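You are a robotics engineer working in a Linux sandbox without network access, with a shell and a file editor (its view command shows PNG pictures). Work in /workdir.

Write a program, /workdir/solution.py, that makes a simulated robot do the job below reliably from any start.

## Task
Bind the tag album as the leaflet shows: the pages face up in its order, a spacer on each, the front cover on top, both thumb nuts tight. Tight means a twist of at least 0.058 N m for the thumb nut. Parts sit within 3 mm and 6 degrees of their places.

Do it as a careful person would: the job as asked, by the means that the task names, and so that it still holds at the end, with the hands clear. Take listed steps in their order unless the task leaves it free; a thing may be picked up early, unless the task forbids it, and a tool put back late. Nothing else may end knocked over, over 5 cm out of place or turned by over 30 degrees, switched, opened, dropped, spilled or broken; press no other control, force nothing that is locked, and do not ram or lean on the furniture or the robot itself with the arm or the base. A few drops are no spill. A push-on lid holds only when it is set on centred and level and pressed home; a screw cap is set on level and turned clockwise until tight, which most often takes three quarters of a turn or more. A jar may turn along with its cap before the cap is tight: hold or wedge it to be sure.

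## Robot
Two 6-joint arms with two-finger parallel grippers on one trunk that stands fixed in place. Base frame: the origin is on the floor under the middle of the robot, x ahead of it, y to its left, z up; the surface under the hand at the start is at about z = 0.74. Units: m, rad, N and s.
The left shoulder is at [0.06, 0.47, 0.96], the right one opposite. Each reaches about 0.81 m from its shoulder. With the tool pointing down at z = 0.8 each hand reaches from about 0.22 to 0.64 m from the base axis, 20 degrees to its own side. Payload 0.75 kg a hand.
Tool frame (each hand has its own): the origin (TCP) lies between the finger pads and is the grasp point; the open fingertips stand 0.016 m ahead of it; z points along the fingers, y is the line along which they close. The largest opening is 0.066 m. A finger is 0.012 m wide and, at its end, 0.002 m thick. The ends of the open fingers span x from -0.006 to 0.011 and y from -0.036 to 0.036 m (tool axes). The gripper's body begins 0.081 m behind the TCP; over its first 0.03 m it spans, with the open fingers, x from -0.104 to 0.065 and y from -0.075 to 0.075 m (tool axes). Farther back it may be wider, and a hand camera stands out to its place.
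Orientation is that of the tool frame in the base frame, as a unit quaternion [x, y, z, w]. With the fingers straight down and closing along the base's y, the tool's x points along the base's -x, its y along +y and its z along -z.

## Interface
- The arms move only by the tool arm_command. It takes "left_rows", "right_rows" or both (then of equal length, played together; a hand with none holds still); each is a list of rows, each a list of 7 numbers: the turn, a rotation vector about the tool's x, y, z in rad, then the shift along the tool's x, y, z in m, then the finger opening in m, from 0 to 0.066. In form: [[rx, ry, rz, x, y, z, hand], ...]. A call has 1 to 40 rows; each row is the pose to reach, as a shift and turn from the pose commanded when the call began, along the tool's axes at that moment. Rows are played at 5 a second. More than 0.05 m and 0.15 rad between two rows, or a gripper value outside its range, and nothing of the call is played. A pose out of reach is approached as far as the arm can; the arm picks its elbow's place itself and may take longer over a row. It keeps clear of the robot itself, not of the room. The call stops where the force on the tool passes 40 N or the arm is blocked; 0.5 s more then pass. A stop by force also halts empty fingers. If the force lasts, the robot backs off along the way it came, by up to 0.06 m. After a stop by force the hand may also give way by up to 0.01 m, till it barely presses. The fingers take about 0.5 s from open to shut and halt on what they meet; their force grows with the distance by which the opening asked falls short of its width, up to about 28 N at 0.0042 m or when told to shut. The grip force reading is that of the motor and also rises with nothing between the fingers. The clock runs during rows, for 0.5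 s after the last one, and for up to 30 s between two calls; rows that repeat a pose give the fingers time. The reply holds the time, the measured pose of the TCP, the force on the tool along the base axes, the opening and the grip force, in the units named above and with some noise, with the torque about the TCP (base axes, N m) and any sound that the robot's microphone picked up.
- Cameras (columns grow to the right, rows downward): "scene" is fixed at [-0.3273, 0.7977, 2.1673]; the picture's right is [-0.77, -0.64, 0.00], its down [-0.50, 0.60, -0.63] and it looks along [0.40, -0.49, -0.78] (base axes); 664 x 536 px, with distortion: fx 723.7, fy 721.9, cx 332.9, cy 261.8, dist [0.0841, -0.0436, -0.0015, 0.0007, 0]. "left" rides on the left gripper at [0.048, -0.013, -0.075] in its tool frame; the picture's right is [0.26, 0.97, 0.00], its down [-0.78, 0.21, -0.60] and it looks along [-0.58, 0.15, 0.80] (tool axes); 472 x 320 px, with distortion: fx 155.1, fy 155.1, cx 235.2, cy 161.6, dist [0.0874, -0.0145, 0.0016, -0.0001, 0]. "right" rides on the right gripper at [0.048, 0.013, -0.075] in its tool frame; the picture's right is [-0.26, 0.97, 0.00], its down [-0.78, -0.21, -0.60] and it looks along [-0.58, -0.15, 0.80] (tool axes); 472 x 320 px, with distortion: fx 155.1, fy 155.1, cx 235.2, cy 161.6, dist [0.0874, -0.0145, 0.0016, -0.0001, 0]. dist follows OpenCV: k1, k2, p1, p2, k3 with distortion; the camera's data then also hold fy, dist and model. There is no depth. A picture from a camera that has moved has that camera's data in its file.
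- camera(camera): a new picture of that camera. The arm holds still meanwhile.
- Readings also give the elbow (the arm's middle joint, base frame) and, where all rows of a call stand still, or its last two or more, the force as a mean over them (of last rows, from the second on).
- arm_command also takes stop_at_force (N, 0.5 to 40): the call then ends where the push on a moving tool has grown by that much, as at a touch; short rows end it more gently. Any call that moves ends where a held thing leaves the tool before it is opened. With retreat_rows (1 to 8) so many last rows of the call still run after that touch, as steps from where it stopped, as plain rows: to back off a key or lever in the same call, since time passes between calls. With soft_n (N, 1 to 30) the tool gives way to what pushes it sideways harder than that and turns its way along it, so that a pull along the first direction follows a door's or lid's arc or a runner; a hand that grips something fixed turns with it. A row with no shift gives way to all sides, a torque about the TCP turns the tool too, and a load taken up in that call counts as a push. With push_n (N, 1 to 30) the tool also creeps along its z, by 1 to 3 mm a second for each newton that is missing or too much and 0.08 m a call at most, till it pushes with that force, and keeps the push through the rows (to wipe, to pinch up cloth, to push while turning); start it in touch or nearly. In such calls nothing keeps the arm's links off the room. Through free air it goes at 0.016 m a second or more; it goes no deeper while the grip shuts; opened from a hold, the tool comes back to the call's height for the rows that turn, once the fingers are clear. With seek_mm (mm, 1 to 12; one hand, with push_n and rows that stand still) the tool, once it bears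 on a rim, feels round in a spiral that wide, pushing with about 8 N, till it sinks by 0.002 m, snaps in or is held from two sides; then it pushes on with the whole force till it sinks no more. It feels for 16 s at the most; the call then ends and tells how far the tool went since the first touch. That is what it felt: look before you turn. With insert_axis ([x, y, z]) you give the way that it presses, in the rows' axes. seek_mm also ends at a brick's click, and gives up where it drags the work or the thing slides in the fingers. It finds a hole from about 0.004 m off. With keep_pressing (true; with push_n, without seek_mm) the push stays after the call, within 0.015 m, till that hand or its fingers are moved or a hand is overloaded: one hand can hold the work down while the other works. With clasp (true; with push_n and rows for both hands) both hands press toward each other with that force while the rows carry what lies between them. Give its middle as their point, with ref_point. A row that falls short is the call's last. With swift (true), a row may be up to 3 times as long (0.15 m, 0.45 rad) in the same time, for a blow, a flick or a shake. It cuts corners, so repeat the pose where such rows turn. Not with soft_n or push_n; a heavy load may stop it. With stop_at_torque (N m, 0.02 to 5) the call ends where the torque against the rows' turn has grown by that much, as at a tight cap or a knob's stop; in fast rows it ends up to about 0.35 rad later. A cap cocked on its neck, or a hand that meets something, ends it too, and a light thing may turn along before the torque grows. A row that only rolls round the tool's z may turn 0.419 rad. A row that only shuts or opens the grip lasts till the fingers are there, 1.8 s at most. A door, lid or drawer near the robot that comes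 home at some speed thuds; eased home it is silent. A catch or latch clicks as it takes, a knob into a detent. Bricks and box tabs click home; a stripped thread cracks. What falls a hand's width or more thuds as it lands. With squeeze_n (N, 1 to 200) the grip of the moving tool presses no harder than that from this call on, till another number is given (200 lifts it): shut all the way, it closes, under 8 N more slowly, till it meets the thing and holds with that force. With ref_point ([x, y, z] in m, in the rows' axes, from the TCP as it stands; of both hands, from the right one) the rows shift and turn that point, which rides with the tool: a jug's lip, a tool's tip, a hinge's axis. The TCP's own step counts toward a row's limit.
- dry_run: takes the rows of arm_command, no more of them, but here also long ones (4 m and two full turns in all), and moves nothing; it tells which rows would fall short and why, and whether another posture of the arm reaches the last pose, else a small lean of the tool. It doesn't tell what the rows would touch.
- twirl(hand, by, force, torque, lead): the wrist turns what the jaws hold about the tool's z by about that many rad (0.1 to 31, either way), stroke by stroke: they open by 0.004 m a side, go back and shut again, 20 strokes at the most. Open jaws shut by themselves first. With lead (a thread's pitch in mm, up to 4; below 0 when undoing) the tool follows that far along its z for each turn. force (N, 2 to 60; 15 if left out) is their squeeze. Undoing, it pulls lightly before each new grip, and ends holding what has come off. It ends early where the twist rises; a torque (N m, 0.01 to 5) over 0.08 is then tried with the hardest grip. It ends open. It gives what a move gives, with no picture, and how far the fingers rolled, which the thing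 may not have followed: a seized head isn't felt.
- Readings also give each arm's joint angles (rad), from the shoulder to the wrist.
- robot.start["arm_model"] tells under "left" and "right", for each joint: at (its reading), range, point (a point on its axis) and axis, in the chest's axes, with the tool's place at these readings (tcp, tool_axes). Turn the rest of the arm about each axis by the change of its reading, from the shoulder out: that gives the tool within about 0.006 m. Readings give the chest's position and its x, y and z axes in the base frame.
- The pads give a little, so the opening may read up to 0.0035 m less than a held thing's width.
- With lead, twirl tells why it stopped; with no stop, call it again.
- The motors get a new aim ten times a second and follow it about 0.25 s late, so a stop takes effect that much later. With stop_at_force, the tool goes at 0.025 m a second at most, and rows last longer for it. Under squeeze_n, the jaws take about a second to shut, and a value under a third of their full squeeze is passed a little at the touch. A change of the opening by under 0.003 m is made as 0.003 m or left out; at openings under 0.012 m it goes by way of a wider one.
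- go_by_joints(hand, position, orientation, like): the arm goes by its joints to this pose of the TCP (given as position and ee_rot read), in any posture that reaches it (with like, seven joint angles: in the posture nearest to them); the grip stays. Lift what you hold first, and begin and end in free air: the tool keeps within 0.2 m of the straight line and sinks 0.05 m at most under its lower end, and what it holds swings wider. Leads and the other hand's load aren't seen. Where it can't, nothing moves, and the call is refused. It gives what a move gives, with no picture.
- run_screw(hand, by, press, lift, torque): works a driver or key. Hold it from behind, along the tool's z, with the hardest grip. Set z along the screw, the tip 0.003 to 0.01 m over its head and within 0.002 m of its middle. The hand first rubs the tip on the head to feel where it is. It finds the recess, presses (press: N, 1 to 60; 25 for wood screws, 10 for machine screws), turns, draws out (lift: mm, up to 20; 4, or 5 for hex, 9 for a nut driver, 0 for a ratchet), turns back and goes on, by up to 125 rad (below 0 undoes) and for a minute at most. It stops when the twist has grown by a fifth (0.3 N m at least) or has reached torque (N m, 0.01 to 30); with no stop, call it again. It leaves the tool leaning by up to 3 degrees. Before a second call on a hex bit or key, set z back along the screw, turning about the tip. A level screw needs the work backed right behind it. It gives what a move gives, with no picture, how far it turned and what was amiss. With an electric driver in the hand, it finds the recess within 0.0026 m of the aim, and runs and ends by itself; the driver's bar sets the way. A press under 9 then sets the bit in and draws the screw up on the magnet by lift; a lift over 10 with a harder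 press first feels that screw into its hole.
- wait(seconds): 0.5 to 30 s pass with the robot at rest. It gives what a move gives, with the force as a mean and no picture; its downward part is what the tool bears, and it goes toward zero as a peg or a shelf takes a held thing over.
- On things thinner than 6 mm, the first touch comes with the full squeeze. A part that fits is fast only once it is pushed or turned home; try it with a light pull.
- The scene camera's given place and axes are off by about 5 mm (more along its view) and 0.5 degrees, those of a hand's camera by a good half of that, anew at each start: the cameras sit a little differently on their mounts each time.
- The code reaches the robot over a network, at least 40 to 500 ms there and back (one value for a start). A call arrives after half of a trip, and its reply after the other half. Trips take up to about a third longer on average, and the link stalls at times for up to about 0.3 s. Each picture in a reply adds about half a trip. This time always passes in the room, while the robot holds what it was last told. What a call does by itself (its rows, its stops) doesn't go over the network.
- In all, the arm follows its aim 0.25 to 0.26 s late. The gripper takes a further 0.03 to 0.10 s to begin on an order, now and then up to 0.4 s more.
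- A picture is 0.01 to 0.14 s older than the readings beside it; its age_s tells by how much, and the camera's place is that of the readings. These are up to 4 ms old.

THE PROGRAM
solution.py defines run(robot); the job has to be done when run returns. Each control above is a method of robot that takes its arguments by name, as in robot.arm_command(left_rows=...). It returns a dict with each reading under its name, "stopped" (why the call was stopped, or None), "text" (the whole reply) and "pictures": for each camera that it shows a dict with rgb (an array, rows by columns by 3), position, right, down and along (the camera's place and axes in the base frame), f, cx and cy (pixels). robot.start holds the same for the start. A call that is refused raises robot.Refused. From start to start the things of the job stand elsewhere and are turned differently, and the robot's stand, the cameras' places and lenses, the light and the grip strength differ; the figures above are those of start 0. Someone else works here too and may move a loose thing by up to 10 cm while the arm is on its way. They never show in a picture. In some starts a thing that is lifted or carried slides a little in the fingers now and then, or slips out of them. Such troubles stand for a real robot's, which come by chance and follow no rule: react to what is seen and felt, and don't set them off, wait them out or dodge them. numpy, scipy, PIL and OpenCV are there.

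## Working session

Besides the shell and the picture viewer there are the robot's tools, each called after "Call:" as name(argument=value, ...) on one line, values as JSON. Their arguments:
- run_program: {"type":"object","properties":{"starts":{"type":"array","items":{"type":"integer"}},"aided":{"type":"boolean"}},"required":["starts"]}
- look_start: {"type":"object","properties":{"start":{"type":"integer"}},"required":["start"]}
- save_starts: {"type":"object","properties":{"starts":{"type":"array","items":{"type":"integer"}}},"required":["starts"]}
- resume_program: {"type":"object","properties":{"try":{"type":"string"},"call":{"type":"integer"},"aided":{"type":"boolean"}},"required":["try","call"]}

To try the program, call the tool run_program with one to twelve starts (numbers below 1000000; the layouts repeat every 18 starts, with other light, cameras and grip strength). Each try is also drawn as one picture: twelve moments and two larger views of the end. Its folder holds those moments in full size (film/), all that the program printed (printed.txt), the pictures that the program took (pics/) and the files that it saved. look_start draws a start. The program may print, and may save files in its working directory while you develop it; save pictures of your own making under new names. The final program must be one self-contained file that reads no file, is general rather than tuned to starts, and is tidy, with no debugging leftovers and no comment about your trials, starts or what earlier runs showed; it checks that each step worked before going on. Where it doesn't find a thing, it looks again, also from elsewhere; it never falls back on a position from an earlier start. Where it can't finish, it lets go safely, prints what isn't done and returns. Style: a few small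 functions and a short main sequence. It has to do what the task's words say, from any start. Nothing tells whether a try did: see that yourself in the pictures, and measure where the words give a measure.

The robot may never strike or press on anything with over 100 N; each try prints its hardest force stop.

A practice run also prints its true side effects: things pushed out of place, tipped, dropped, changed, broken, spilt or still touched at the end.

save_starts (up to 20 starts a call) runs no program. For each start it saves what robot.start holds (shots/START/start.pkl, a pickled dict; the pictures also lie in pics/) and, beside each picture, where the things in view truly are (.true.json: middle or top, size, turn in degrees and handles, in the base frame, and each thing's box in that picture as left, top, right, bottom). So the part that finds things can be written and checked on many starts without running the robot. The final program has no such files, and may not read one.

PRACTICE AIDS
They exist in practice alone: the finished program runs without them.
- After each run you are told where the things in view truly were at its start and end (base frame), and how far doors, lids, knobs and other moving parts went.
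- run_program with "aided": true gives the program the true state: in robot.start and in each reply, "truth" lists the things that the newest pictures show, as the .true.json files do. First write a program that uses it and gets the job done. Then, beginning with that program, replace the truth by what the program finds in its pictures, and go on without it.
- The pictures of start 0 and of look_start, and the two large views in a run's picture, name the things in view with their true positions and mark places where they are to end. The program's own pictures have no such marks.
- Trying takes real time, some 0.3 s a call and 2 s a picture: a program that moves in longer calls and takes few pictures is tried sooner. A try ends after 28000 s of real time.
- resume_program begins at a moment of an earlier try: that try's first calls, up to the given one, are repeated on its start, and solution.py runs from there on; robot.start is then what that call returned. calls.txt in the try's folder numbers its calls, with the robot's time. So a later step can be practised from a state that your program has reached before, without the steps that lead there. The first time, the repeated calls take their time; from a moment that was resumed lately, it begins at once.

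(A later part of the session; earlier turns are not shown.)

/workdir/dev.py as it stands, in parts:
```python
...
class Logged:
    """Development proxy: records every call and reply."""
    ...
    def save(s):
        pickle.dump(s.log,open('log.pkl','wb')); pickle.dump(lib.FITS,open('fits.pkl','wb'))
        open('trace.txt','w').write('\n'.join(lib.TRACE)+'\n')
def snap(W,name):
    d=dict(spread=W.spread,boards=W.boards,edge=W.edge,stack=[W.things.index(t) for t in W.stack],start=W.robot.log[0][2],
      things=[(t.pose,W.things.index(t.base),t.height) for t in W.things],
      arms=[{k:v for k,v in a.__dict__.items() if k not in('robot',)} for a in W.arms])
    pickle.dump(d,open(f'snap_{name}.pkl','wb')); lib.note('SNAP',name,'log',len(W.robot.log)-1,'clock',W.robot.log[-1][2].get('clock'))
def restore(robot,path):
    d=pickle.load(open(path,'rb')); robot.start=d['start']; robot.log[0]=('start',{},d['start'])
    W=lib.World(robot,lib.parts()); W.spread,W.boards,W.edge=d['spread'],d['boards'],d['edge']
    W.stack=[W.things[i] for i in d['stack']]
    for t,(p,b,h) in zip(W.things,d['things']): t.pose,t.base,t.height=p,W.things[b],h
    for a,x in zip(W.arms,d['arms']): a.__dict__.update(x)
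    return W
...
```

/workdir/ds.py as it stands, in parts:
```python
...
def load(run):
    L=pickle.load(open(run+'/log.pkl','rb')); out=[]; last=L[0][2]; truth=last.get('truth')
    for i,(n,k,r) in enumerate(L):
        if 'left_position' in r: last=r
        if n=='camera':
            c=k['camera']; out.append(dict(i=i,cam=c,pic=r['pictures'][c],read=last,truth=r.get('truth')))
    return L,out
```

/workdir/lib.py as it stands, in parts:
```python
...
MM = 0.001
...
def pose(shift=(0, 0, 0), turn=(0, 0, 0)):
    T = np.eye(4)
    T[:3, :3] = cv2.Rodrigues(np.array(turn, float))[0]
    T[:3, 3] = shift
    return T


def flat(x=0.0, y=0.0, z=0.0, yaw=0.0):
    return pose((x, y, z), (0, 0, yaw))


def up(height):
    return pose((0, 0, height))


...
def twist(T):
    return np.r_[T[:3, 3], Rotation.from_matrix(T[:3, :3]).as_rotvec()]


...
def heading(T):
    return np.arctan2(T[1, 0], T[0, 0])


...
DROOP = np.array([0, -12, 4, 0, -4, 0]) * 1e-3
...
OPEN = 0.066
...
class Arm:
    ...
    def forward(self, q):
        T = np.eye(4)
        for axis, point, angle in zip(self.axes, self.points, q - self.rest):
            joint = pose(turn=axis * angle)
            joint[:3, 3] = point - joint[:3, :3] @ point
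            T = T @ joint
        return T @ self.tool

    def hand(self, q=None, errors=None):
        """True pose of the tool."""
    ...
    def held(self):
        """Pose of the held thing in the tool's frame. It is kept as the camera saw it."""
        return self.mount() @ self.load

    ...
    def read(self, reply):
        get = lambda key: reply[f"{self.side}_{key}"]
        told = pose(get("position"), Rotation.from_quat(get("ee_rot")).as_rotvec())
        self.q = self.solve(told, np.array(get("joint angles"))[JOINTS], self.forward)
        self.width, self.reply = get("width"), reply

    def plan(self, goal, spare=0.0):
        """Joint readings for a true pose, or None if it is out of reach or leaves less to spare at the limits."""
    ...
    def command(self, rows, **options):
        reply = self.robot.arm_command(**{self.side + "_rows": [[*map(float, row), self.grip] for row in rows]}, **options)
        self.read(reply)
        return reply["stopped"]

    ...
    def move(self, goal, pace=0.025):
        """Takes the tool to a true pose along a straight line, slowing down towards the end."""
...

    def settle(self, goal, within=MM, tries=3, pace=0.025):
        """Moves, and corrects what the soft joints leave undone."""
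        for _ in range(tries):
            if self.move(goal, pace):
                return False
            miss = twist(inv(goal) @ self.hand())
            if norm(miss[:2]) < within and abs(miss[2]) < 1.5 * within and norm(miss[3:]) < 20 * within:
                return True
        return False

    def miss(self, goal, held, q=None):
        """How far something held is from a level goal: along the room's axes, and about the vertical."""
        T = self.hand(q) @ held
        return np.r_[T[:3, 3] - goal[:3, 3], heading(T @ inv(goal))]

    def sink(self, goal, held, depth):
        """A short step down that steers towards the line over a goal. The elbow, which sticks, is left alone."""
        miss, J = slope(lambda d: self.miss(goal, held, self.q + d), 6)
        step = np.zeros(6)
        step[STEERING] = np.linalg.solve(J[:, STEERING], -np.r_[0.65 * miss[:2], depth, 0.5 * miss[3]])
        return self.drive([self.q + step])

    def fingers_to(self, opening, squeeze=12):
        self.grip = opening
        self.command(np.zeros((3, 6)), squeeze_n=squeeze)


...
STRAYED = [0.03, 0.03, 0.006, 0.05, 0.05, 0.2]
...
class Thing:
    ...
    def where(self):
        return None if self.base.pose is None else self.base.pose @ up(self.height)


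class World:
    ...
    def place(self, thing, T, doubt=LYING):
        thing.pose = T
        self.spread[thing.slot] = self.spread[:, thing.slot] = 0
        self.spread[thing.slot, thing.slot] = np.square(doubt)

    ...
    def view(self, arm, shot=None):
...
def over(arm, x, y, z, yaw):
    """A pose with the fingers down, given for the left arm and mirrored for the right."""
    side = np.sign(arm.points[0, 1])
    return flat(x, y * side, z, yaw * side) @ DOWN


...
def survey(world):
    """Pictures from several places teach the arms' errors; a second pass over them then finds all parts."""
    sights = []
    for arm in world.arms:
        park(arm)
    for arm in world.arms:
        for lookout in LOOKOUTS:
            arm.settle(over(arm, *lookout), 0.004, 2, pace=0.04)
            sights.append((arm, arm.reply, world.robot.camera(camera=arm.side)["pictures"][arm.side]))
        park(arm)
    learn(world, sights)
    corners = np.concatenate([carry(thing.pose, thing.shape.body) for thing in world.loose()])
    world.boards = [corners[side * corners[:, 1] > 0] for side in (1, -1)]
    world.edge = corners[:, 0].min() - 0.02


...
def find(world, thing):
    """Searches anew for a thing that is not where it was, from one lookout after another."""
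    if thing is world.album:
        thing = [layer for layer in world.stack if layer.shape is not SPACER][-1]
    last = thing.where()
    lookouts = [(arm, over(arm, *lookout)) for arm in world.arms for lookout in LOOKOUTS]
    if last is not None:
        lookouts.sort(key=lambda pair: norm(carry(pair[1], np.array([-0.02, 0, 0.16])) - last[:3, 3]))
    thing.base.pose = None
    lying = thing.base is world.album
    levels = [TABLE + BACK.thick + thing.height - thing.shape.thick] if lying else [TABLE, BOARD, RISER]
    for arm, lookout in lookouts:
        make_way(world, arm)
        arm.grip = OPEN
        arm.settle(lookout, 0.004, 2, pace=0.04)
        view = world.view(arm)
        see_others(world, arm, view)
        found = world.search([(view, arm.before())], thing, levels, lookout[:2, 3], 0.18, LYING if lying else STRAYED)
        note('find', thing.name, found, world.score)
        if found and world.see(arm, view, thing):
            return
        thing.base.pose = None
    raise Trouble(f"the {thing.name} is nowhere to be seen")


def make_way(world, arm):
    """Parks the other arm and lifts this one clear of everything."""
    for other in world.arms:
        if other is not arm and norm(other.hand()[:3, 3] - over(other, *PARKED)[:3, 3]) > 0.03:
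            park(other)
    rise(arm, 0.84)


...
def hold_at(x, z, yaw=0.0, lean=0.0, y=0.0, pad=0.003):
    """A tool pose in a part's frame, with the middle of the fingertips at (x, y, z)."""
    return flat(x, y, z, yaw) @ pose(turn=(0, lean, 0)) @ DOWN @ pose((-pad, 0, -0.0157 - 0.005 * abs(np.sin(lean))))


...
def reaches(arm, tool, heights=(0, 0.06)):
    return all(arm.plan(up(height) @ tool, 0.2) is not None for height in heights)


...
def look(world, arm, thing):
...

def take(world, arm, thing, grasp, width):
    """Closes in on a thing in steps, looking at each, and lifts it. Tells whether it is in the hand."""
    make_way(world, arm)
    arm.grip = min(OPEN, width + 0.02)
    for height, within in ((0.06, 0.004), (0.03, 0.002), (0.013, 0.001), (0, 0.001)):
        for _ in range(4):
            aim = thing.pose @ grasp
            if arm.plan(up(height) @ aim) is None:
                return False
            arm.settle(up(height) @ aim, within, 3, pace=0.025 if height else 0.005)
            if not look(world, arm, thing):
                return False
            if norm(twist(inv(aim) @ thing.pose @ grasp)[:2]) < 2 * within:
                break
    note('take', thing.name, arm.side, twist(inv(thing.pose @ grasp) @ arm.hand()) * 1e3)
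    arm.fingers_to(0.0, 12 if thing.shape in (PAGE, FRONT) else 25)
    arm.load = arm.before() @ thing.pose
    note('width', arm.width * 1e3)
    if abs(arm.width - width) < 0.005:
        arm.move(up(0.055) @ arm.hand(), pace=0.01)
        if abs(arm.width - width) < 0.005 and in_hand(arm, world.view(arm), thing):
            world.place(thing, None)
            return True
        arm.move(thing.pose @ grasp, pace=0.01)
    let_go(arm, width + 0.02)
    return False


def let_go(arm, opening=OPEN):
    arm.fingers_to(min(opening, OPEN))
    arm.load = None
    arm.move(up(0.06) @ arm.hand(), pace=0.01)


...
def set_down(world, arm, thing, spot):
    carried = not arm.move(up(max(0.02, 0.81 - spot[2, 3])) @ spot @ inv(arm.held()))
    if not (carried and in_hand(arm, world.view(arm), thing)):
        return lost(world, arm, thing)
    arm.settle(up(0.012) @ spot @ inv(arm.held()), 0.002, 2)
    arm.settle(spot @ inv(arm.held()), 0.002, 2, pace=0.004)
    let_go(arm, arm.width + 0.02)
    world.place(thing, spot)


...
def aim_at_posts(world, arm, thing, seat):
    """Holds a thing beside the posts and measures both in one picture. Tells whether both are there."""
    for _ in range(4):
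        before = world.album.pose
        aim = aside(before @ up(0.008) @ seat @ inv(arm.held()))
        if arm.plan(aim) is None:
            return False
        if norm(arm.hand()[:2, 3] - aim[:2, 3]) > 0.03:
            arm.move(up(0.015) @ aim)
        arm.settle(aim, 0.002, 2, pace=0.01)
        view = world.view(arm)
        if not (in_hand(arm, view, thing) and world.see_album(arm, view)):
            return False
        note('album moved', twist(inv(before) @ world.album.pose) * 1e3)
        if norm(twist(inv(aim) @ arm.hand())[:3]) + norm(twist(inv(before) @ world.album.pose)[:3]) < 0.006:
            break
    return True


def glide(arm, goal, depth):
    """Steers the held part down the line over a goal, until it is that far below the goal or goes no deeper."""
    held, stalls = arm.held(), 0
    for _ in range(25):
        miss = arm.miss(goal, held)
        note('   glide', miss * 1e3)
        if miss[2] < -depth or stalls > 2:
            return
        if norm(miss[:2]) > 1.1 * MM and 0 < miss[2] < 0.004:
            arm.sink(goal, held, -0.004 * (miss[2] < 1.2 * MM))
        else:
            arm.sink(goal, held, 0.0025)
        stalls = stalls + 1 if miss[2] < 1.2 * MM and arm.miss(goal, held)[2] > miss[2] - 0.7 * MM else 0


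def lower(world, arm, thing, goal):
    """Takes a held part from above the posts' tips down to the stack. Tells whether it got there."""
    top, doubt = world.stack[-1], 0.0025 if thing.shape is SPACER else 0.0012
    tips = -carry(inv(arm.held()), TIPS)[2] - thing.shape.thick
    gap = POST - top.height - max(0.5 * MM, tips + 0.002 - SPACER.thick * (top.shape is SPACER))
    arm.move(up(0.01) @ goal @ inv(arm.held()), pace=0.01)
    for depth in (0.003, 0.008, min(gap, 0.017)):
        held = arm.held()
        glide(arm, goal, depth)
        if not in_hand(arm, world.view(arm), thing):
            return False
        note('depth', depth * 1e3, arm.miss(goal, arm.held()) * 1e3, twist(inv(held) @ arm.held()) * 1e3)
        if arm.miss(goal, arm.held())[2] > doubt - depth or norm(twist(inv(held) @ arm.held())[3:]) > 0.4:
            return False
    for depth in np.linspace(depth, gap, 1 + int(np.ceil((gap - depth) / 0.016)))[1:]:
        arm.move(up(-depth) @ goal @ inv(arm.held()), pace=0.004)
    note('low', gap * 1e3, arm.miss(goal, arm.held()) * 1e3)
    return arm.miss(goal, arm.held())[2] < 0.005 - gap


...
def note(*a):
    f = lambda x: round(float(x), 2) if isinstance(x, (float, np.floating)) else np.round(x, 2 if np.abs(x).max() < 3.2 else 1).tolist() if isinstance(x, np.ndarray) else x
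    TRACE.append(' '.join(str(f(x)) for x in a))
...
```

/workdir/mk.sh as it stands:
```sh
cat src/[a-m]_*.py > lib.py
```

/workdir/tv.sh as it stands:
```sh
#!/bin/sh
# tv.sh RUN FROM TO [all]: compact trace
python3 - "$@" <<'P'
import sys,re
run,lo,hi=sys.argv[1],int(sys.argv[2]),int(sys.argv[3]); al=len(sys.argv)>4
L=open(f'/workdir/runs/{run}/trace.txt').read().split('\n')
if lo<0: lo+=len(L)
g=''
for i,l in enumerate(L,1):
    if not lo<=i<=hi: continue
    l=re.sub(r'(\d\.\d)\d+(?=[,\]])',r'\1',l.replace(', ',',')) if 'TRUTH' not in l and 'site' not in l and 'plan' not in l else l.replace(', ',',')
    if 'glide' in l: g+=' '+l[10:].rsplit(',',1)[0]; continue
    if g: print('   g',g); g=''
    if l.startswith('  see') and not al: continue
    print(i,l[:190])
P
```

View /workdir/v/a.png

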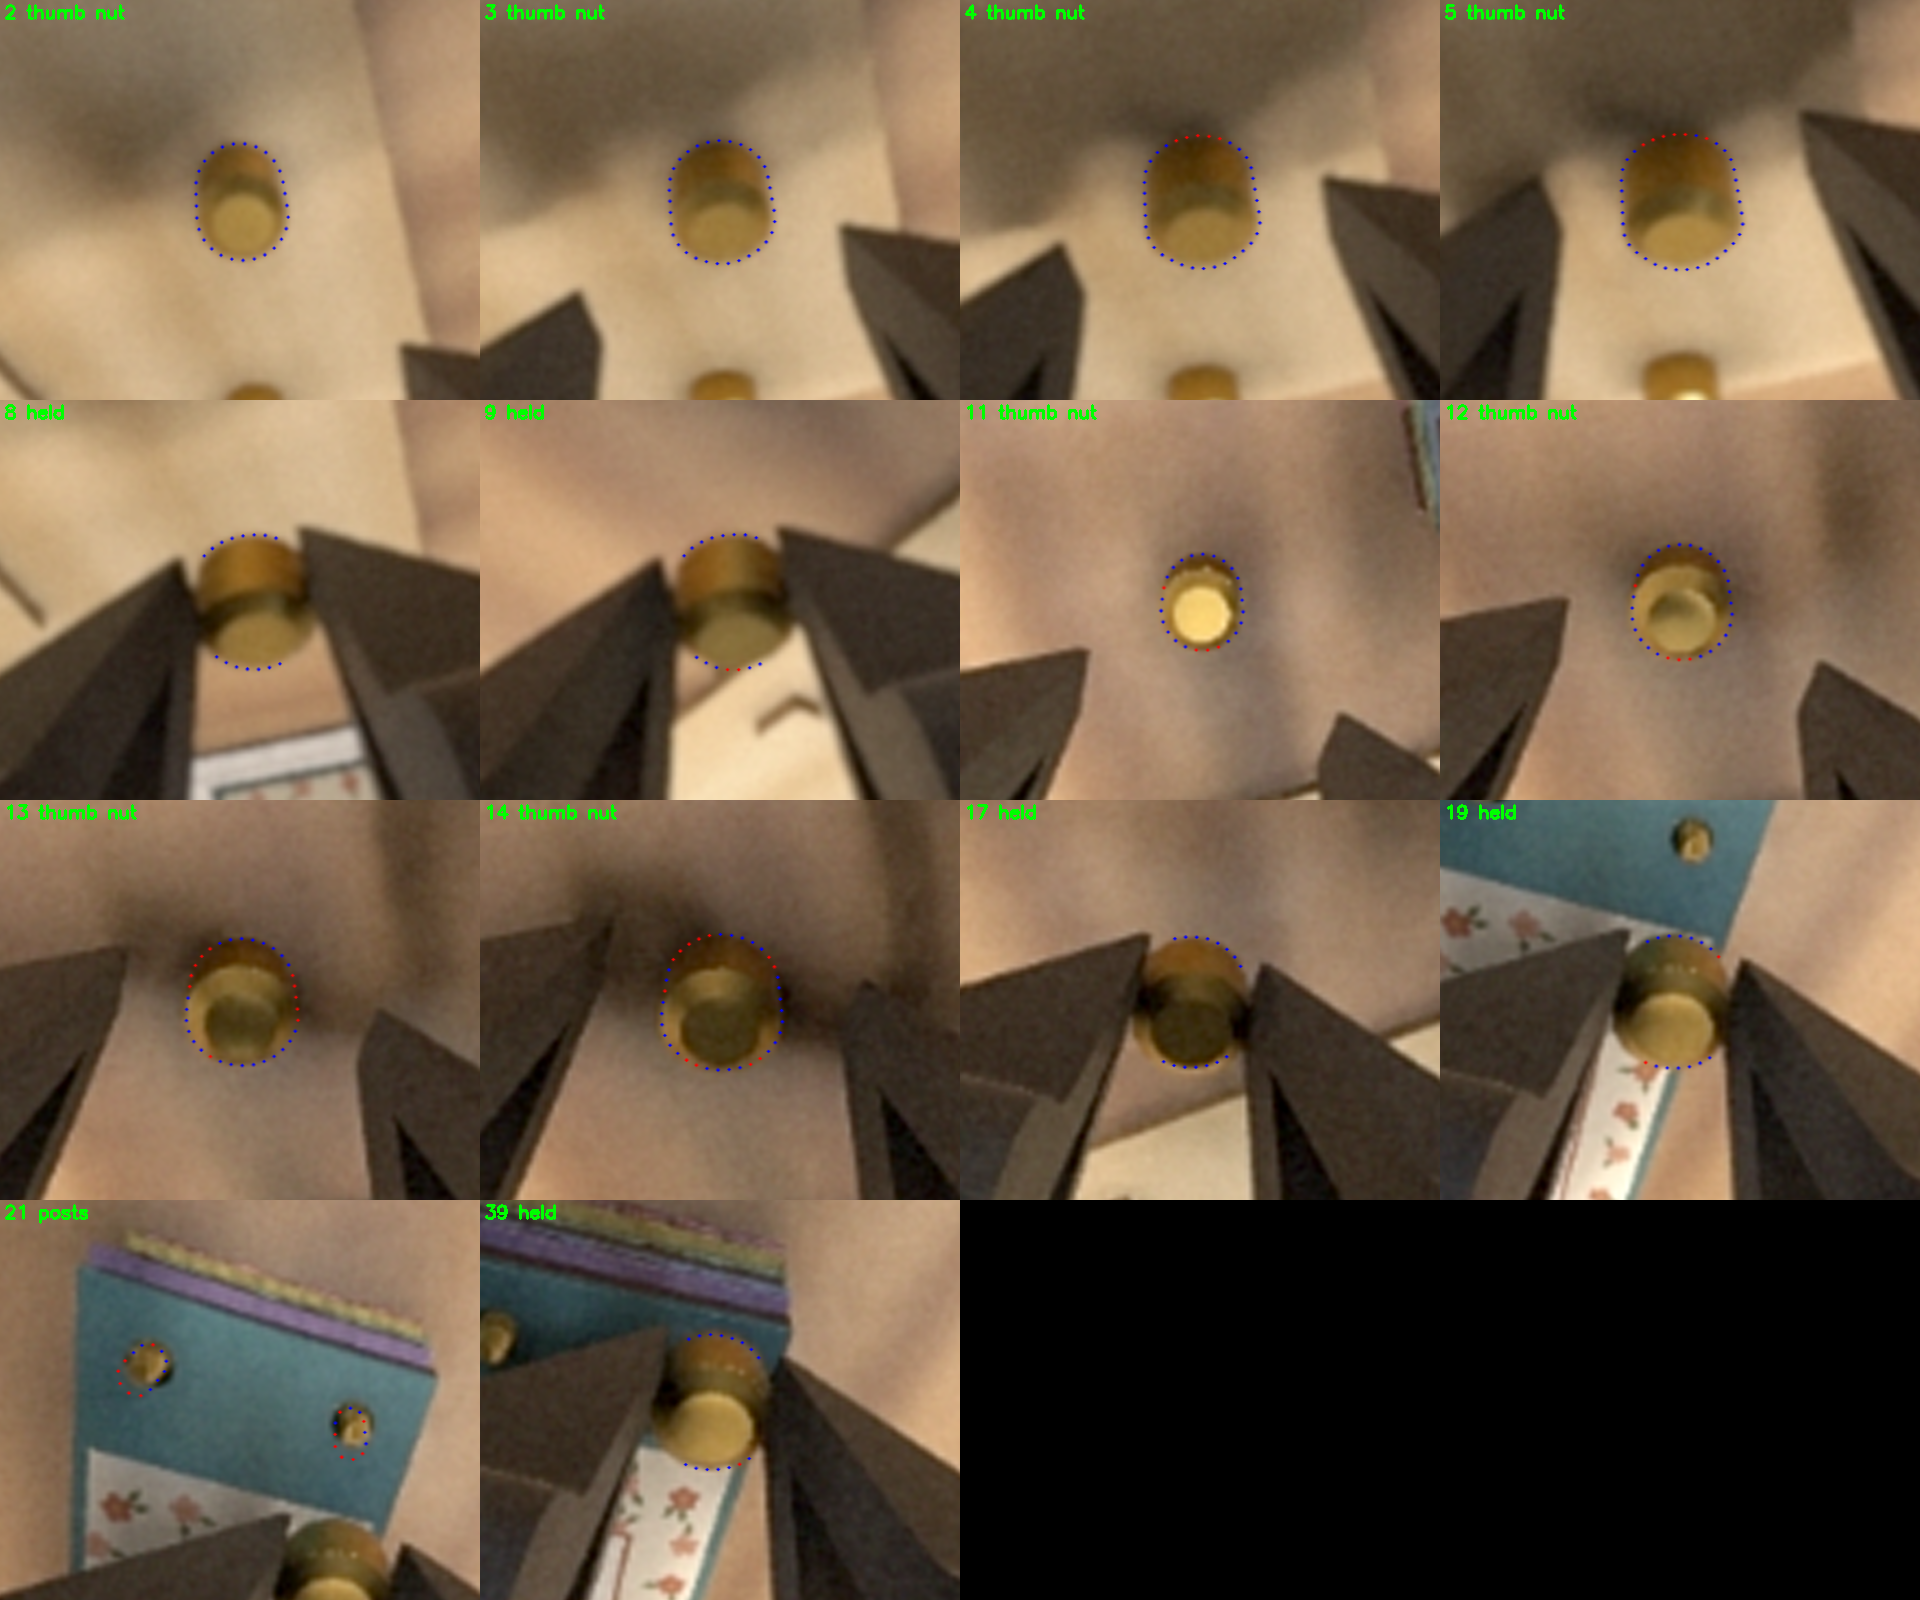

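```bash
cd /workdir && tail -2 runs/023_start6/calls.txt | cut -c1-150; cat > solution.py <<'E'
import sys
sys.path.insert(0,'/workdir')
from dev import *
from lib import *
def nuts(robot):
    T=robot.log[-1][2].get('truth') or []
    print('  TRUTH',[(t['name'][:5],t['centre'],t['yaw'],t['tilt']) for t in T if t['name'] in('thumb nut','back cover') and abs(t['centre'][1])<0.1])
def run(robot):
    robot=Logged(robot)
    try:
        W=restore(robot,'/workdir/runs/023_start6/snap_set.pkl'); arm=W.arms[0]
        print(arm.q.round(2))
        for k,by in enumerate((3,6.3,12)):
            r=robot.twirl(hand='left',by=by,force=15,torque=0.07,lead=0.8); arm.read(r)
            print(r['text'][:900] if k==0 else [l for l in r['text'].split('\n') if not l.startswith(('left_','right_','chest'))], arm.q.round(2), arm.hand()[:3,3].round(4),arm.width)
            W.view(arm); nuts(robot)
    except Exception: print(traceback.format_exc()[-600:])
    finally: robot.save()
E
```

```text
556 1110.0 s arm_command
557 1110.2 s camera
```

Call:
resume_program(try="023_start6", call=557, aided=true)

```text
start 6: the program ran to its end; ended at 1197 s after 6 calls; force stops 0; side effects: none; picture: runs/024_start6/film.png
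truly, at the start (base frame, m): back cover middle [0.512, -0.055, 0.767], turned -58.0 degrees; album page middle [0.6, 0.259, 0.76], turned -86.0 degrees; spine spacer middle [0.409, 0.116, 0.758], turned -86.0 degrees; album page middle [0.375, -0.377, 0.76], turned -89.0 degrees; spine spacer middle [0.509, 0.123, 0.758], turned -86.0 degrees; album page middle [0.4, 0.245, 0.76], turned -86.0 degrees; spine spacer middle [0.608, 0.129, 0.758], turned -86.0 degrees; album page middle [0.475, -0.376, 0.76], turned -89.0 degrees; spine spacer middle [0.373, -0.247, 0.758], turned -89.0 degrees; album page middle [0.5, 0.252, 0.76], turned -86.0 degrees; spine spacer middle [0.473, -0.246, 0.758], turned -89.0 degrees; front cover middle [0.575, -0.375, 0.757], turned -89.0 degrees; thumb nut middle [0.548, -0.251, 0.755], turned 91.0 degrees; thumb nut middle [0.607, -0.27, 0.755], turned -147.0 degrees; cover board middle [0.474, -0.341, 0.748], turned -89.0 degrees; page board middle [0.502, 0.217, 0.748], turned -86.0 degrees
truly, at the end (base frame, m): back cover middle [0.368, -0.061, 0.767], turned -80.0 degrees; album page middle [0.369, -0.06, 0.746], turned -80.0 degrees; spine spacer middle [0.359, -0.004, 0.748], turned -80.0 degrees; album page middle [0.368, -0.06, 0.754], turned -80.0 degrees; spine spacer middle [0.358, -0.006, 0.77], turned -80.0 degrees; album page middle [0.37, -0.061, 0.761], turned -79.0 degrees; spine spacer middle [0.359, -0.005, 0.777], turned 100.0 degrees; album page middle [0.369, -0.061, 0.768], turned -80.0 degrees; spine spacer middle [0.358, -0.004, 0.762], turned 100.0 degrees; album page middle [0.369, -0.061, 0.775], turned -80.0 degrees; spine spacer middle [0.358, -0.005, 0.755], turned 101.0 degrees; front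 cover middle [0.368, -0.062, 0.78], turned -80.0 degrees; thumb nut middle [0.375, -0.002, 0.794], turned 169.0 degrees; thumb nut middle [0.607, -0.27, 0.755], turned -147.0 degrees; cover board middle [0.474, -0.341, 0.748], turned -89.0 degrees; page board middle [0.502, 0.217, 0.748], turned -86.0 degrees
[ 0.95  0.92  0.95  0.    1.28 -0.51]
clock: 1142.0
left_position: [0.3859, 0.0155, 0.8145]
left_ee_rot: [0.991, 0.133, -0.011, -0.018]
left_wrist_force: [-3.7, 4.5, 0.2]
left_mean force: [-2.83, 3.75, -0.44]
left_ft_torque: [-0.14, -0.08, 0.01]
left_width: 0.0476
left_grasp_force: 0.0
left_joint angles: [0.948, 0.937, 0.0, 0.887, 0.002, 1.36, -1.929]
left_elbow: [0.222, 0.245, 1.0889]
right_position: [0.3486, -0.3505, 0.9366]
right_ee_rot: [-0.011, 1.0, -0.006, -0.011]
right_wrist_force: [0.6, 0.6, -0.1]
right_mean force: [0.58, 0.23, -0.21]
right_ft_torque: [0.0, 0.03, 0.01]
right_width: 0.0368
right_grasp_force: 0.1
right_joint angles: [0.394, -0.047, 0.0, 2.053, -0.003, 1.162, 0.374]
right_elbow: [0.1019, -0.453, 1.262]
chest position: [0.0, 0.0002, 0.9599]
chest axes: [[1.0, 0.0, 0.0], [0.0, 1.0, 0.0], [0.0, 0.0, 1.0]]
fingers rolled: 3.002
strokes: 4 [ 0.95  0.94  0.88  0.    1.36 -1.93] [0.3914 0.0214 0.8119] 0.0476
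  TRUTH [('back ', [0.375, -0.041, 0.767], -85.0, 0), ('thumb', [0.386, 0.017, 0.794], -144.0, 0)]
['clock: 1193.5', 'fingers rolled: 0.698', 'strokes: 1', 'stopped: the grip shut on nothing'] [ 0.95  0.98  0.88 -0.01  1.32 -1.25] [0.3926 0.0195 0.7914] 0.0
  TRUTH [('back ', [0.368, -0.061, 0.767], -80.0, 0)]
['clock: 1196.2', 'fingers rolled: 0.0', 'strokes: 0', 'stopped: the jaws are shut, and hold nothing'] [ 0.95  0.98  0.88 -0.01  1.32 -1.25] [0.3926 0.0195 0.7915] 0.0
  TRUTH [('back ', [0.368, -0.061, 0.767], -80.0, 0)]
```

```bash
cd /workdir && python3 - <<'E'
p='src/g_grasp.py'; s=open(p).read()
a=s.index('def take('); b=s.index("    note('take'")
s=s[:a]+'''def close_in(world, arm, thing, grasp, heights=(0.06, 0.03, 0.013, 0)):
    """Brings the open fingers to a grasp in steps, looking at each. Tells whether the thing is there."""
    for height in heights:
        within = MM + 0.05 * height
        for _ in range(4):
            aim = thing.where() @ grasp
            if arm.plan(up(height) @ aim) is None:
                return False
            arm.settle(up(height) @ aim, within, 3, pace=0.025 if height else 0.005)
            if not look(world, arm, thing):
                return False
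            if norm(twist(inv(aim) @ thing.where() @ grasp)[:2]) < 2 * within:
                break
    return True


def take(world, arm, thing, grasp, width):
    """Grips a thing and lifts it. Tells whether it is in the hand."""
    make_way(world, arm)
    arm.grip = min(OPEN, width + 0.02)
    if not close_in(world, arm, thing, grasp):
        return False
'''+s[b:]
open(p,'w').write(s)
E
sh mk.sh; cat > solution.py <<'E'
import sys
sys.path.insert(0,'/workdir')
from dev import *
from lib import *
def nuts(robot):
    T=robot.log[-1][2].get('truth') or []
    return [(t['name'][:5],t['centre'],t['yaw']) for t in T if t['name'] in('thumb nut','back cover') and abs(t['centre'][1])<0.1]
def run(robot):
    robot=Logged(robot)
    try:
        W=restore(robot,'/workdir/runs/023_start6/snap_set.pkl'); arm,helper=W.arms; nut=W.things[12]
        T=arm.hand()@arm.held(); let_go(arm,0.027); W.place(nut,T,STRAYED); note(look(W,arm,W.album),nuts(robot))
        for a in (-2.18,2.18):
            g=[flat(yaw=heading(W.album.pose)+a+d-heading(nut.pose))@hold_at(0,-0.015,pad=0) for d in (0.785,-0.785)]
            if all(reaches(arm,nut.pose@x) for x in g): break
        note('heading',a); grasp=g[0]
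        arm.move(up(0.04)@nut.pose@grasp)
        brace=W.album.pose@hold_at(0.114,W.stack[-1].height-0.006,0,0.6)
        helper.grip=OPEN
        for h in (0.06,0.02,0):
            helper.settle(up(h)@brace,0.0015,3); note('brace',look(W,helper,W.album)); brace=W.album.pose@hold_at(0.114,W.stack[-1].height-0.006,0,0.6)
        note(close_in(W,arm,nut,grasp,(0.03,0.013,0)),twist(inv(nut.pose@grasp)@arm.hand())*1e3); snap(W,'braced')
        for k in range(8):
            arm.fingers_to(0.0,10); w=arm.width; t0=arm.reply['left_ft_torque'][2]
            st=arm.command([[0,0,a,0,0,0] for a in np.linspace(0,1.57,7)[1:]],stop_at_torque=0.04); t1=arm.reply['left_ft_torque'][2]; q=arm.q[5]
            arm.fingers_to(0.026)
            arm.command([[0,0,-a,0,0,0] for a in np.linspace(0,1.57,5)[1:]])
            if k%2: W.view(arm)
            print(k,w,t0,t1,st,round(q,2),(arm.hand()[:3,3]*1e3).round(1),nuts(robot) if k%2 else '')
        snap(W,'8')
    except Exception: print(traceback.format_exc()[-600:])
    finally: robot.save()
E
```

```text
(no output)
```

Call:
resume_program(try="023_start6", call=557, aided=true)

```text
start 6: the program ran to its end; ended at 1210 s after 55 calls; force stops 0; side effects: none; picture: runs/025_start6/film.png
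truly, at the start (base frame, m): back cover middle [0.512, -0.055, 0.767], turned -58.0 degrees; album page middle [0.6, 0.259, 0.76], turned -86.0 degrees; spine spacer middle [0.409, 0.116, 0.758], turned -86.0 degrees; album page middle [0.375, -0.377, 0.76], turned -89.0 degrees; spine spacer middle [0.509, 0.123, 0.758], turned -86.0 degrees; album page middle [0.4, 0.245, 0.76], turned -86.0 degrees; spine spacer middle [0.608, 0.129, 0.758], turned -86.0 degrees; album page middle [0.475, -0.376, 0.76], turned -89.0 degrees; spine spacer middle [0.373, -0.247, 0.758], turned -89.0 degrees; album page middle [0.5, 0.252, 0.76], turned -86.0 degrees; spine spacer middle [0.473, -0.246, 0.758], turned -89.0 degrees; front cover middle [0.575, -0.375, 0.757], turned -89.0 degrees; thumb nut middle [0.548, -0.251, 0.755], turned 91.0 degrees; thumb nut middle [0.607, -0.27, 0.755], turned -147.0 degrees; cover board middle [0.474, -0.341, 0.748], turned -89.0 degrees; page board middle [0.502, 0.217, 0.748], turned -86.0 degrees
truly, at the end (base frame, m): back cover middle [0.381, -0.049, 0.767], turned -86.0 degrees; album page middle [0.382, -0.049, 0.746], turned -86.0 degrees; spine spacer middle [0.379, 0.008, 0.748], turned -86.0 degrees; album page middle [0.381, -0.049, 0.754], turned -86.0 degrees; spine spacer middle [0.377, 0.007, 0.77], turned -86.0 degrees; album page middle [0.383, -0.05, 0.761], turned -86.0 degrees; spine spacer middle [0.379, 0.007, 0.777], turned 94.0 degrees; album page middle [0.382, -0.05, 0.768], turned -86.0 degrees; spine spacer middle [0.377, 0.008, 0.762], turned 94.0 degrees; album page middle [0.381, -0.05, 0.775], turned -87.0 degrees; spine spacer middle [0.377, 0.007, 0.755], turned 94.0 degrees; front cover middle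 [0.381, -0.05, 0.78], turned -87.0 degrees; thumb nut middle [0.395, 0.009, 0.794], turned -141.0 degrees; thumb nut middle [0.607, -0.27, 0.755], turned -147.0 degrees; page board middle [0.502, 0.217, 0.748], turned -86.0 degrees; cover board middle [0.474, -0.341, 0.748], turned -89.0 degrees
0 0.0174 0.0 0.03 None -3.05 [394.4  18.7 810.4] 
1 0.0174 -0.04 0.01 None -3.05 [394.7  17.6 813.4] [('back ', [0.378, -0.044, 0.767], -85.0), ('thumb', [0.39, 0.014, 0.794], -133.0)]
2 0.0 -0.04 0.01 None -3.05 [394.4  16.8 816.7] 
3 0.0 0.02 0.0 None -3.05 [394.6  16.2 817. ] [('back ', [0.38, -0.048, 0.767], -87.0), ('thumb', [0.394, 0.01, 0.794], -137.0)]
4 0.0 -0.03 0.01 None -3.05 [393.7  16.7 816.8] 
5 0.0 -0.02 -0.02 None -3.05 [394.5  16.2 817.6] [('back ', [0.38, -0.048, 0.767], -87.0), ('thumb', [0.394, 0.01, 0.794], -138.0)]
6 0.0 0.04 0.04 None -3.05 [394.   17.  816.6] 
7 0.0 0.01 0.02 None -3.05 [395.1  16.7 817.1] [('back ', [0.381, -0.049, 0.767], -86.0), ('thumb', [0.395, 0.009, 0.794], -141.0)]
```

```bash
cd /workdir && R=$(ls runs | tail -1); ./tv.sh $R 0 99 all; python3 -c "
import cv2
im=cv2.imread('/workdir/runs/$R/film.png'); cv2.imwrite('/workdir/v/a.png',im[400:])"
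```

```text
1   see top [0.5,0.4] 0.7 [4.6,0.3,0.0,-8.7,32.2,35.3]
2   see posts [0.5,0.4] 0.33 [0.2,-0.2,0.0,-0.0,-0.2,7.9]
3 True [('back ',[0.3,-0.0,0.7],-83.0),('thumb',[0.3,0.0,0.7],20.0)]
4 heading -2.18
5   see top [0.9,0.5] 0.79 [-1.0,-0.2,1.3,-20.4,11.5,6.6]
6   see posts [0.9,0.5] 0.43 [0.6,0.7,-0.4,0.0,-0.7,2.7]
7 brace True
8   see top [0.7,0.1] None None
9 brace False
10   see top [0.6,0.1] 0.99 [-0.7,-1.3,1.4,-2.2,15.6,1.0]
11   see posts [0.6,0.1] None None
12 brace True
13   see thumb nut [1.0,0.9] 0.9 [0.3,0.1,0.6,-5.3,9.1,24.3]
14   see thumb nut [1.0,0.8] 0.83 [-0.1,-0.2,0.4,-4.0,-4.6,-31.3]
15   see thumb nut [1.0,0.8] 0.86 [-0.0,0.1,0.2,-2.4,-2.2,-14.8]
16 True [2.2,0.9,-7.2,-8.3,9.7,-17.0]
17 SNAP braced log 19 clock None
18 STOPPED 29 stopped in row 1 (left hand): the held thing left the tool; the commanded pose is now the measured one
19 SNAP 8 log 55 clock None
20 
```

View /workdir/v/a.png

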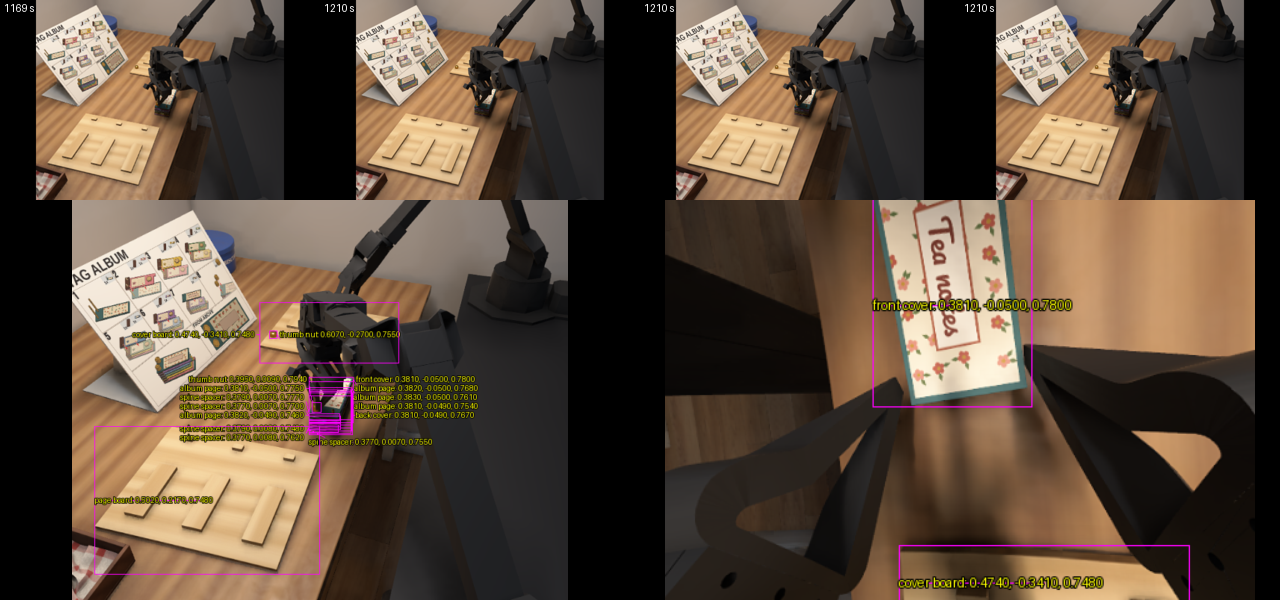

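```bash
cd /workdir && python3 - <<'E'
import pickle,numpy as np
L=pickle.load(open('runs/025_start6/log.pkl','rb'))
for i in range(9,32):
    n,k,r=L[i]
    if n=='camera': print(i,'cam',k); continue
    side='left' if 'left_rows' in k else 'right'
    print(i,side,np.round(k[side+'_rows'][-1],3).tolist(),r['left_position'],r['left_wrist_force'],r['left_joint angles'][6],[l for l in r['text'].split('\n') if not l.startswith(('left_','right_','chest','clock'))])
E
ls runs/025_start6/pics | head -20
```

```text
9 cam {'camera': 'right'}
10 right [0.007, -0.01, 0.007, -0.014, -0.006, 0.019, 0.066] [0.3847, 0.0136, 0.836] [-0.1, 0.0, 1.4] -1.895 ["right joints allow a turn about the tool's z of: [1.745, -4.363]"]
11 cam {'camera': 'right'}
12 left [-0.001, -0.007, -0.001, 0.002, -0.001, 0.008, 0.027] [0.3857, 0.0126, 0.8334] [-2.5, 3.3, 1.9] -1.897 ["left joints allow a turn about the tool's z of: [1.047, -4.887]"]
13 cam {'camera': 'left'}
14 left [0.007, 0.003, -0.033, 0.002, 0.002, 0.014, 0.027] [0.387, 0.0131, 0.8151] [-4.3, 6.6, 1.9] -1.868 ["left joints allow a turn about the tool's z of: [1.047, -4.887]"]
15 cam {'camera': 'left'}
16 left [0.001, -0.011, 0.037, -0.003, -0.002, 0.014, 0.027] [0.3844, 0.0128, 0.8043] [-2.1, 2.5, 2.6] -1.902 ["left joints allow a turn about the tool's z of: [1.047, -4.887]"]
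17 left [-0.008, 0.011, 0.004, 0.002, 0.003, -0.002, 0.027] [0.3859, 0.0114, 0.8022] [-2.3, 3.9, 1.8] -1.909 ["left joints allow a turn about the tool's z of: [1.047, -4.887]"]
18 left [-0.044, 0.018, -0.01, 0.003, 0.004, -0.03, 0.027] [0.3884, 0.0124, 0.8111] [9.8, -13.8, -2.3] -1.902 ["left joints allow a turn about the tool's z of: [1.047, -4.887]"]
19 cam {'camera': 'left'}
20 left [0.0, 0.0, 0.0, 0.0, 0.0, 0.0, 0.0] [0.3887, 0.0127, 0.8116] [6.0, -7.6, 0.5] -1.902 ["left joints allow a turn about the tool's z of: [1.047, -4.887]"]
21 left [0.0, 0.0, 1.57, 0.0, 0.0, 0.0, 0.0] [0.3892, 0.0126, 0.8114] [7.5, -10.4, -0.9] -3.056 ['left hand out of reach, approached as far as the arm can: row 5 (row 5: joint 6 at its end (1 is at the shoulder); short by 0.002 m and 0.14 rad)', "left joints allow a turn about the tool's z of: [0.0, -6.109]"]
22 left [0.0, 0.0, 0.0, 0.0, 0.0, 0.0, 0.026] [0.3889, 0.0127, 0.8116] [9.2, -13.8, -3.4] -3.058 ["left joints allow a turn about the tool's z of: [0.0, -6.109]"]
23 left [0.0, 0.0, -1.57, 0.0, 0.0, 0.0, 0.026] [0.3887, 0.0127, 0.8122] [4.6, -4.9, -3.0] -1.503 ["left joints allow a turn about the tool's z of: [1.571, -4.538]"]
24 left [0.0, 0.0, 0.0, 0.0, 0.0, 0.0, 0.0] [0.3885, 0.0129, 0.8127] [6.5, -7.9, 0.0] -1.491 ["left joints allow a turn about the tool's z of: [1.571, -4.538]"]
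25 left [0.0, 0.0, 1.57, 0.0, 0.0, 0.0, 0.0] [0.3883, 0.0126, 0.8138] [-3.9, 5.5, 0.1] -3.049 ["left joints allow a turn about the tool's z of: [0.0, -6.109]"]
26 left [0.0, 0.0, 0.0, 0.0, 0.0, 0.0, 0.026] [0.3888, 0.0118, 0.8147] [4.7, -6.7, -1.8] -3.056 ["left joints allow a turn about the tool's z of: [0.0, -6.109]"]
27 left [0.0, 0.0, -1.57, 0.0, 0.0, 0.0, 0.026] [0.389, 0.0117, 0.8151] [4.5, -5.4, -2.8] -1.503 ["left joints allow a turn about the tool's z of: [1.571, -4.538]"]
28 cam {'camera': 'left'}
29 left [0.0, 0.0, 0.0, 0.0, 0.0, 0.0, 0.0] [0.3888, 0.0107, 0.8184] [-0.5, 1.7, -0.6] -1.492 ["left joints allow a turn about the tool's z of: [1.571, -4.538]", 'stopped in row 1 (left hand): the held thing left the tool; the commanded pose is now the measured one']
30 left [0.0, 0.0, 1.57, 0.0, 0.0, 0.0, 0.0] [0.3889, 0.0108, 0.8183] [2.5, -3.4, 0.4] -3.054 ["left joints allow a turn about the tool's z of: [0.0, -6.109]"]
31 left [0.0, 0.0, 0.0, 0.0, 0.0, 0.0, 0.026] [0.3889, 0.0108, 0.8184] [-0.7, 1.4, -0.4] -3.056 ["left joints allow a turn about the tool's z of: [0.0, -6.109]"]
614_left.json
614_left.png
617_left.json
617_left.png
621_right.json
621_right.png
623_right.json
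623_right.png
625_right.json
625_right.png
627_left.json
627_left.png
629_left.json
629_left.png
633_left.json
633_left.png
642_left.json
642_left.png
652_left.json
652_left.png
```

```bash
cd /workdir && python3 - <<'E'
p='src/d_arm.py'; s=open(p).read()
a=s.index('    def settle('); b=s.index('    def miss(')
s=s[:a]+s[b:]
s=s.replace('''    def fingers_to(''','''    def glide(self, goal, held, depth, within=0.003):
        """Sinks until something held is that far below a goal or goes no deeper. Astray, it does not pass the goal."""
        stalls = 0
        for _ in range(25):
            miss = self.miss(goal, held)
            note('   glide', miss * 1e3)
            if miss[2] < -depth or stalls > 2:
                return
            if norm(miss[:2]) > within and 0 < miss[2] < 0.004:
                self.sink(goal, held, -0.004 * (miss[2] < 1.2 * MM))
            else:
                self.sink(goal, held, min(0.0025, miss[2] + depth + 0.0012))
                stalls = stalls + 1 if miss[2] - 0.5 * MM < self.miss(goal, held)[2] < 0.003 else 0

    def relax(self):
        """Aims at the middle of the joints' dead bands, where the arm does not creep."""
        step = twist(inv(self.forward(self.q + self.lead)) @ self.forward(self.q + DROOP))
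        self.command([np.roll(step, 3)] * 2)
        self.lead = DROOP.copy()

    def fingers_to(''')
open(p,'w').write(s)

p='src/f_survey.py'; s=open(p).read()
s=s.replace("arm.settle(over(arm, *lookout), 0.004, 2, pace=0.04)","arm.move(over(arm, *lookout), pace=0.04)")
s=s.replace("arm.settle(lookout, 0.004, 2, pace=0.04)","arm.move(lookout, pace=0.04)")
open(p,'w').write(s)

p='src/g_grasp.py'; s=open(p).read()
a=s.index('def close_in('); b=s.index("def take(")
s=s[:a]+'''def close_in(world, arm, thing, grasp, heights=(0.06, 0.03, 0.013), within=0.002):
    """Brings the open fingers to a grasp in steps, looking at each. Tells whether the thing is between them."""
    for height in heights:
        for _ in range(4):
            if arm.plan(up(height) @ thing.where() @ grasp) is None:
                return False
            arm.move(up(height) @ thing.where() @ grasp)
            if not look(world, arm, thing):
                return False
            if norm(arm.miss(thing.where(), inv(grasp))[:2]) < 0.002 + 0.1 * height:
                break
    arm.glide(thing.where(), inv(grasp), -0.6 * MM, within)
    return look(world, arm, thing) and norm(arm.miss(thing.where(), inv(grasp))[:3]) < 0.005


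'''+s[b:]
s=s.replace('''    arm.settle(up(0.012) @ spot @ inv(arm.held()), 0.002, 2)
    arm.settle(spot @ inv(arm.held()), 0.002, 2, pace=0.004)
''','''    arm.move(up(0.012) @ spot @ inv(arm.held()))
    arm.glide(spot, arm.held(), 0)
''')
open(p,'w').write(s)

p='src/h_bind.py'; s=open(p).read()
a=s.index('def glide('); b=s.index("def lower(")
s=s[:a]+s[b:]
s=s.replace("glide(arm, goal, depth)","arm.glide(goal, held, depth, 1.1 * MM)")
s=s.replace("arm.settle(aim, 0.002, 2, pace=0.01)","arm.move(aim, pace=0.01)")
open(p,'w').write(s)
E
sh mk.sh; grep -n settle lib.py; cat > solution.py <<'E'
import sys
sys.path.insert(0,'/workdir')
from dev import *
from lib import *
def nuts(robot):
    T=robot.log[-1][2].get('truth') or []
    return [(t['name'][:1],t['centre'],t['yaw']) for t in T if t['name'] in('thumb nut',) and abs(t['centre'][1])<0.1]
def run(robot):
    robot=Logged(robot)
    try:
        W=restore(robot,'/workdir/runs/023_start6/snap_set.pkl'); arm,helper=W.arms; nut=W.things[12]
        T=arm.hand()@arm.held(); let_go(arm,0.027); W.place(nut,T,STRAYED); note(look(W,arm,W.album),nuts(robot))
        grasp=flat(yaw=heading(W.album.pose)+1.75+0.785-heading(nut.pose))@hold_at(0,-0.015,pad=0)
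        arm.move(up(0.04)@nut.pose@grasp)
        brace=hold_at(0.114,W.stack[-1].height-0.006,0,0.6)
        helper.grip=OPEN
        for h in (0.06,0.015):
            helper.move(up(h)@W.album.pose@brace); note('brace',look(W,helper,W.album))
        helper.glide(W.album.pose,inv(brace),0); helper.relax()
        note(close_in(W,arm,nut,grasp,(0.03,0.013),0.001),twist(inv(nut.pose@grasp)@arm.hand())*1e3); arm.relax(); snap(W,'braced')
        for k in range(24):
            arm.fingers_to(0.0,10); w=arm.width; t0=arm.reply['left_ft_torque'][2]
            st=arm.command([[0,0,a,0,0,0] for a in np.linspace(0,1.57,7)[1:]],stop_at_torque=0.04); t1=arm.reply['left_ft_torque'][2]; q=arm.q[5]
            arm.fingers_to(0.026)
            if st: print(k,st,q,t0,t1); break
            arm.command([[0,0,-a,0,0,0] for a in np.linspace(0,1.57,5)[1:]])
            if k%2: W.view(arm); print(k,w,t0,t1,round(q,2),(arm.hand()[:3,3]*1e3).round(1),nuts(robot))
        snap(W,'8')
    except Exception: print(traceback.format_exc()[-600:])
    finally: robot.save()
E
```

```text
(no output)
```

Call:
resume_program(try="023_start6", call=557, aided=true)

```text
start 6: the program ran to its end; ended at 1359 s after 138 calls; force stops 0; side effects: none; picture: runs/026_start6/film.png
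truly, at the start (base frame, m): back cover middle [0.512, -0.055, 0.767], turned -58.0 degrees; album page middle [0.6, 0.259, 0.76], turned -86.0 degrees; spine spacer middle [0.409, 0.116, 0.758], turned -86.0 degrees; album page middle [0.375, -0.377, 0.76], turned -89.0 degrees; spine spacer middle [0.509, 0.123, 0.758], turned -86.0 degrees; album page middle [0.4, 0.245, 0.76], turned -86.0 degrees; spine spacer middle [0.608, 0.129, 0.758], turned -86.0 degrees; album page middle [0.475, -0.376, 0.76], turned -89.0 degrees; spine spacer middle [0.373, -0.247, 0.758], turned -89.0 degrees; album page middle [0.5, 0.252, 0.76], turned -86.0 degrees; spine spacer middle [0.473, -0.246, 0.758], turned -89.0 degrees; front cover middle [0.575, -0.375, 0.757], turned -89.0 degrees; thumb nut middle [0.548, -0.251, 0.755], turned 91.0 degrees; thumb nut middle [0.607, -0.27, 0.755], turned -147.0 degrees; cover board middle [0.474, -0.341, 0.748], turned -89.0 degrees; page board middle [0.502, 0.217, 0.748], turned -86.0 degrees
truly, at the end (base frame, m): back cover middle [0.374, -0.042, 0.767], turned -88.0 degrees; album page middle [0.375, -0.042, 0.746], turned -88.0 degrees; spine spacer middle [0.372, 0.015, 0.748], turned -88.0 degrees; album page middle [0.374, -0.042, 0.754], turned -88.0 degrees; spine spacer middle [0.372, 0.014, 0.77], turned -88.0 degrees; album page middle [0.375, -0.043, 0.761], turned -87.0 degrees; spine spacer middle [0.373, 0.014, 0.778], turned 93.0 degrees; album page middle [0.375, -0.043, 0.769], turned -88.0 degrees; spine spacer middle [0.372, 0.015, 0.763], turned 92.0 degrees; album page middle [0.374, -0.042, 0.776], turned -88.0 degrees; spine spacer middle [0.371, 0.014, 0.755], turned 93.0 degrees; front cover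 middle [0.376, -0.042, 0.782], turned -87.0 degrees; thumb nut middle [0.389, 0.015, 0.79], turned 47.0 degrees; thumb nut middle [0.607, -0.27, 0.755], turned -147.0 degrees; page board middle [0.502, 0.217, 0.748], turned -86.0 degrees; cover board middle [0.474, -0.341, 0.748], turned -89.0 degrees
1 0.0174 0.0 0.06 0.47 [392.2  20.5 800.5] [('t', [0.388, 0.015, 0.794], -160.0)]
3 0.0174 0.0 0.05 0.47 [392.3  19.6 801.5] [('t', [0.388, 0.016, 0.794], 22.0)]
5 0.0174 -0.03 0.07 0.47 [393.   19.2 802.5] [('t', [0.389, 0.016, 0.794], -154.0)]
7 0.0174 0.0 0.03 0.47 [392.7  19.6 803. ] [('t', [0.389, 0.015, 0.793], 31.0)]
9 0.0162 0.01 -0.01 0.47 [392.   20.  803.3] [('t', [0.39, 0.019, 0.793], -142.0)]
11 0.0171 0.02 0.06 0.47 [393.6  19.4 803. ] [('t', [0.389, 0.015, 0.792], 45.0)]
13 0.0171 -0.02 0.03 0.48 [393.1  19.  803.1] [('t', [0.388, 0.015, 0.792], -134.0)]
15 0.0171 0.02 0.01 0.47 [392.9  20.  804.1] [('t', [0.388, 0.016, 0.792], 47.0)]
17 0.0171 0.01 0.03 0.47 [393.1  19.5 804.3] [('t', [0.388, 0.014, 0.791], -133.0)]
19 0.0171 -0.03 0.0 0.47 [393.6  18.7 804.7] [('t', [0.388, 0.015, 0.791], 47.0)]
21 0.0171 0.01 0.0 0.47 [393.1  19.2 803.4] [('t', [0.389, 0.015, 0.79], -134.0)]
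23 0.0171 0.0 0.03 0.47 [393.4  18.7 803.9] [('t', [0.389, 0.015, 0.79], 47.0)]
```

```bash
cd /workdir && R=$(ls runs | tail -1); ./tv.sh $R 0 99
```

```text
3 True [('t',[0.3,0.0,0.7],20.0)]
6 brace True
8 brace False
   g  1.5,0.6,13.4 0.9,1.2,11.9 1.6,2.1,13.2 -1.0,-0.8,8.9 1.6,0.2,6.8 0.9,1.1,4.8 -0.2,0.2,3.0 -0.8,0.3,-0.5
   g  1.1,-2.0,18.3 -1.4,0.9,11.7 -0.5,0.1,10.4 -0.7,0.2,6.9 -1.0,1.3,3.1 0.2,-0.5,3.3 1.3,-1.5,3.0 -0.3,0.6,0.8 -0.2,0.5,-0.5
29 True [-0.9,0.3,0.2,2.3,-6.8,13.6]
30 SNAP braced log 30 clock 1164.0
31 SNAP 8 log 138 clock None
32 
```

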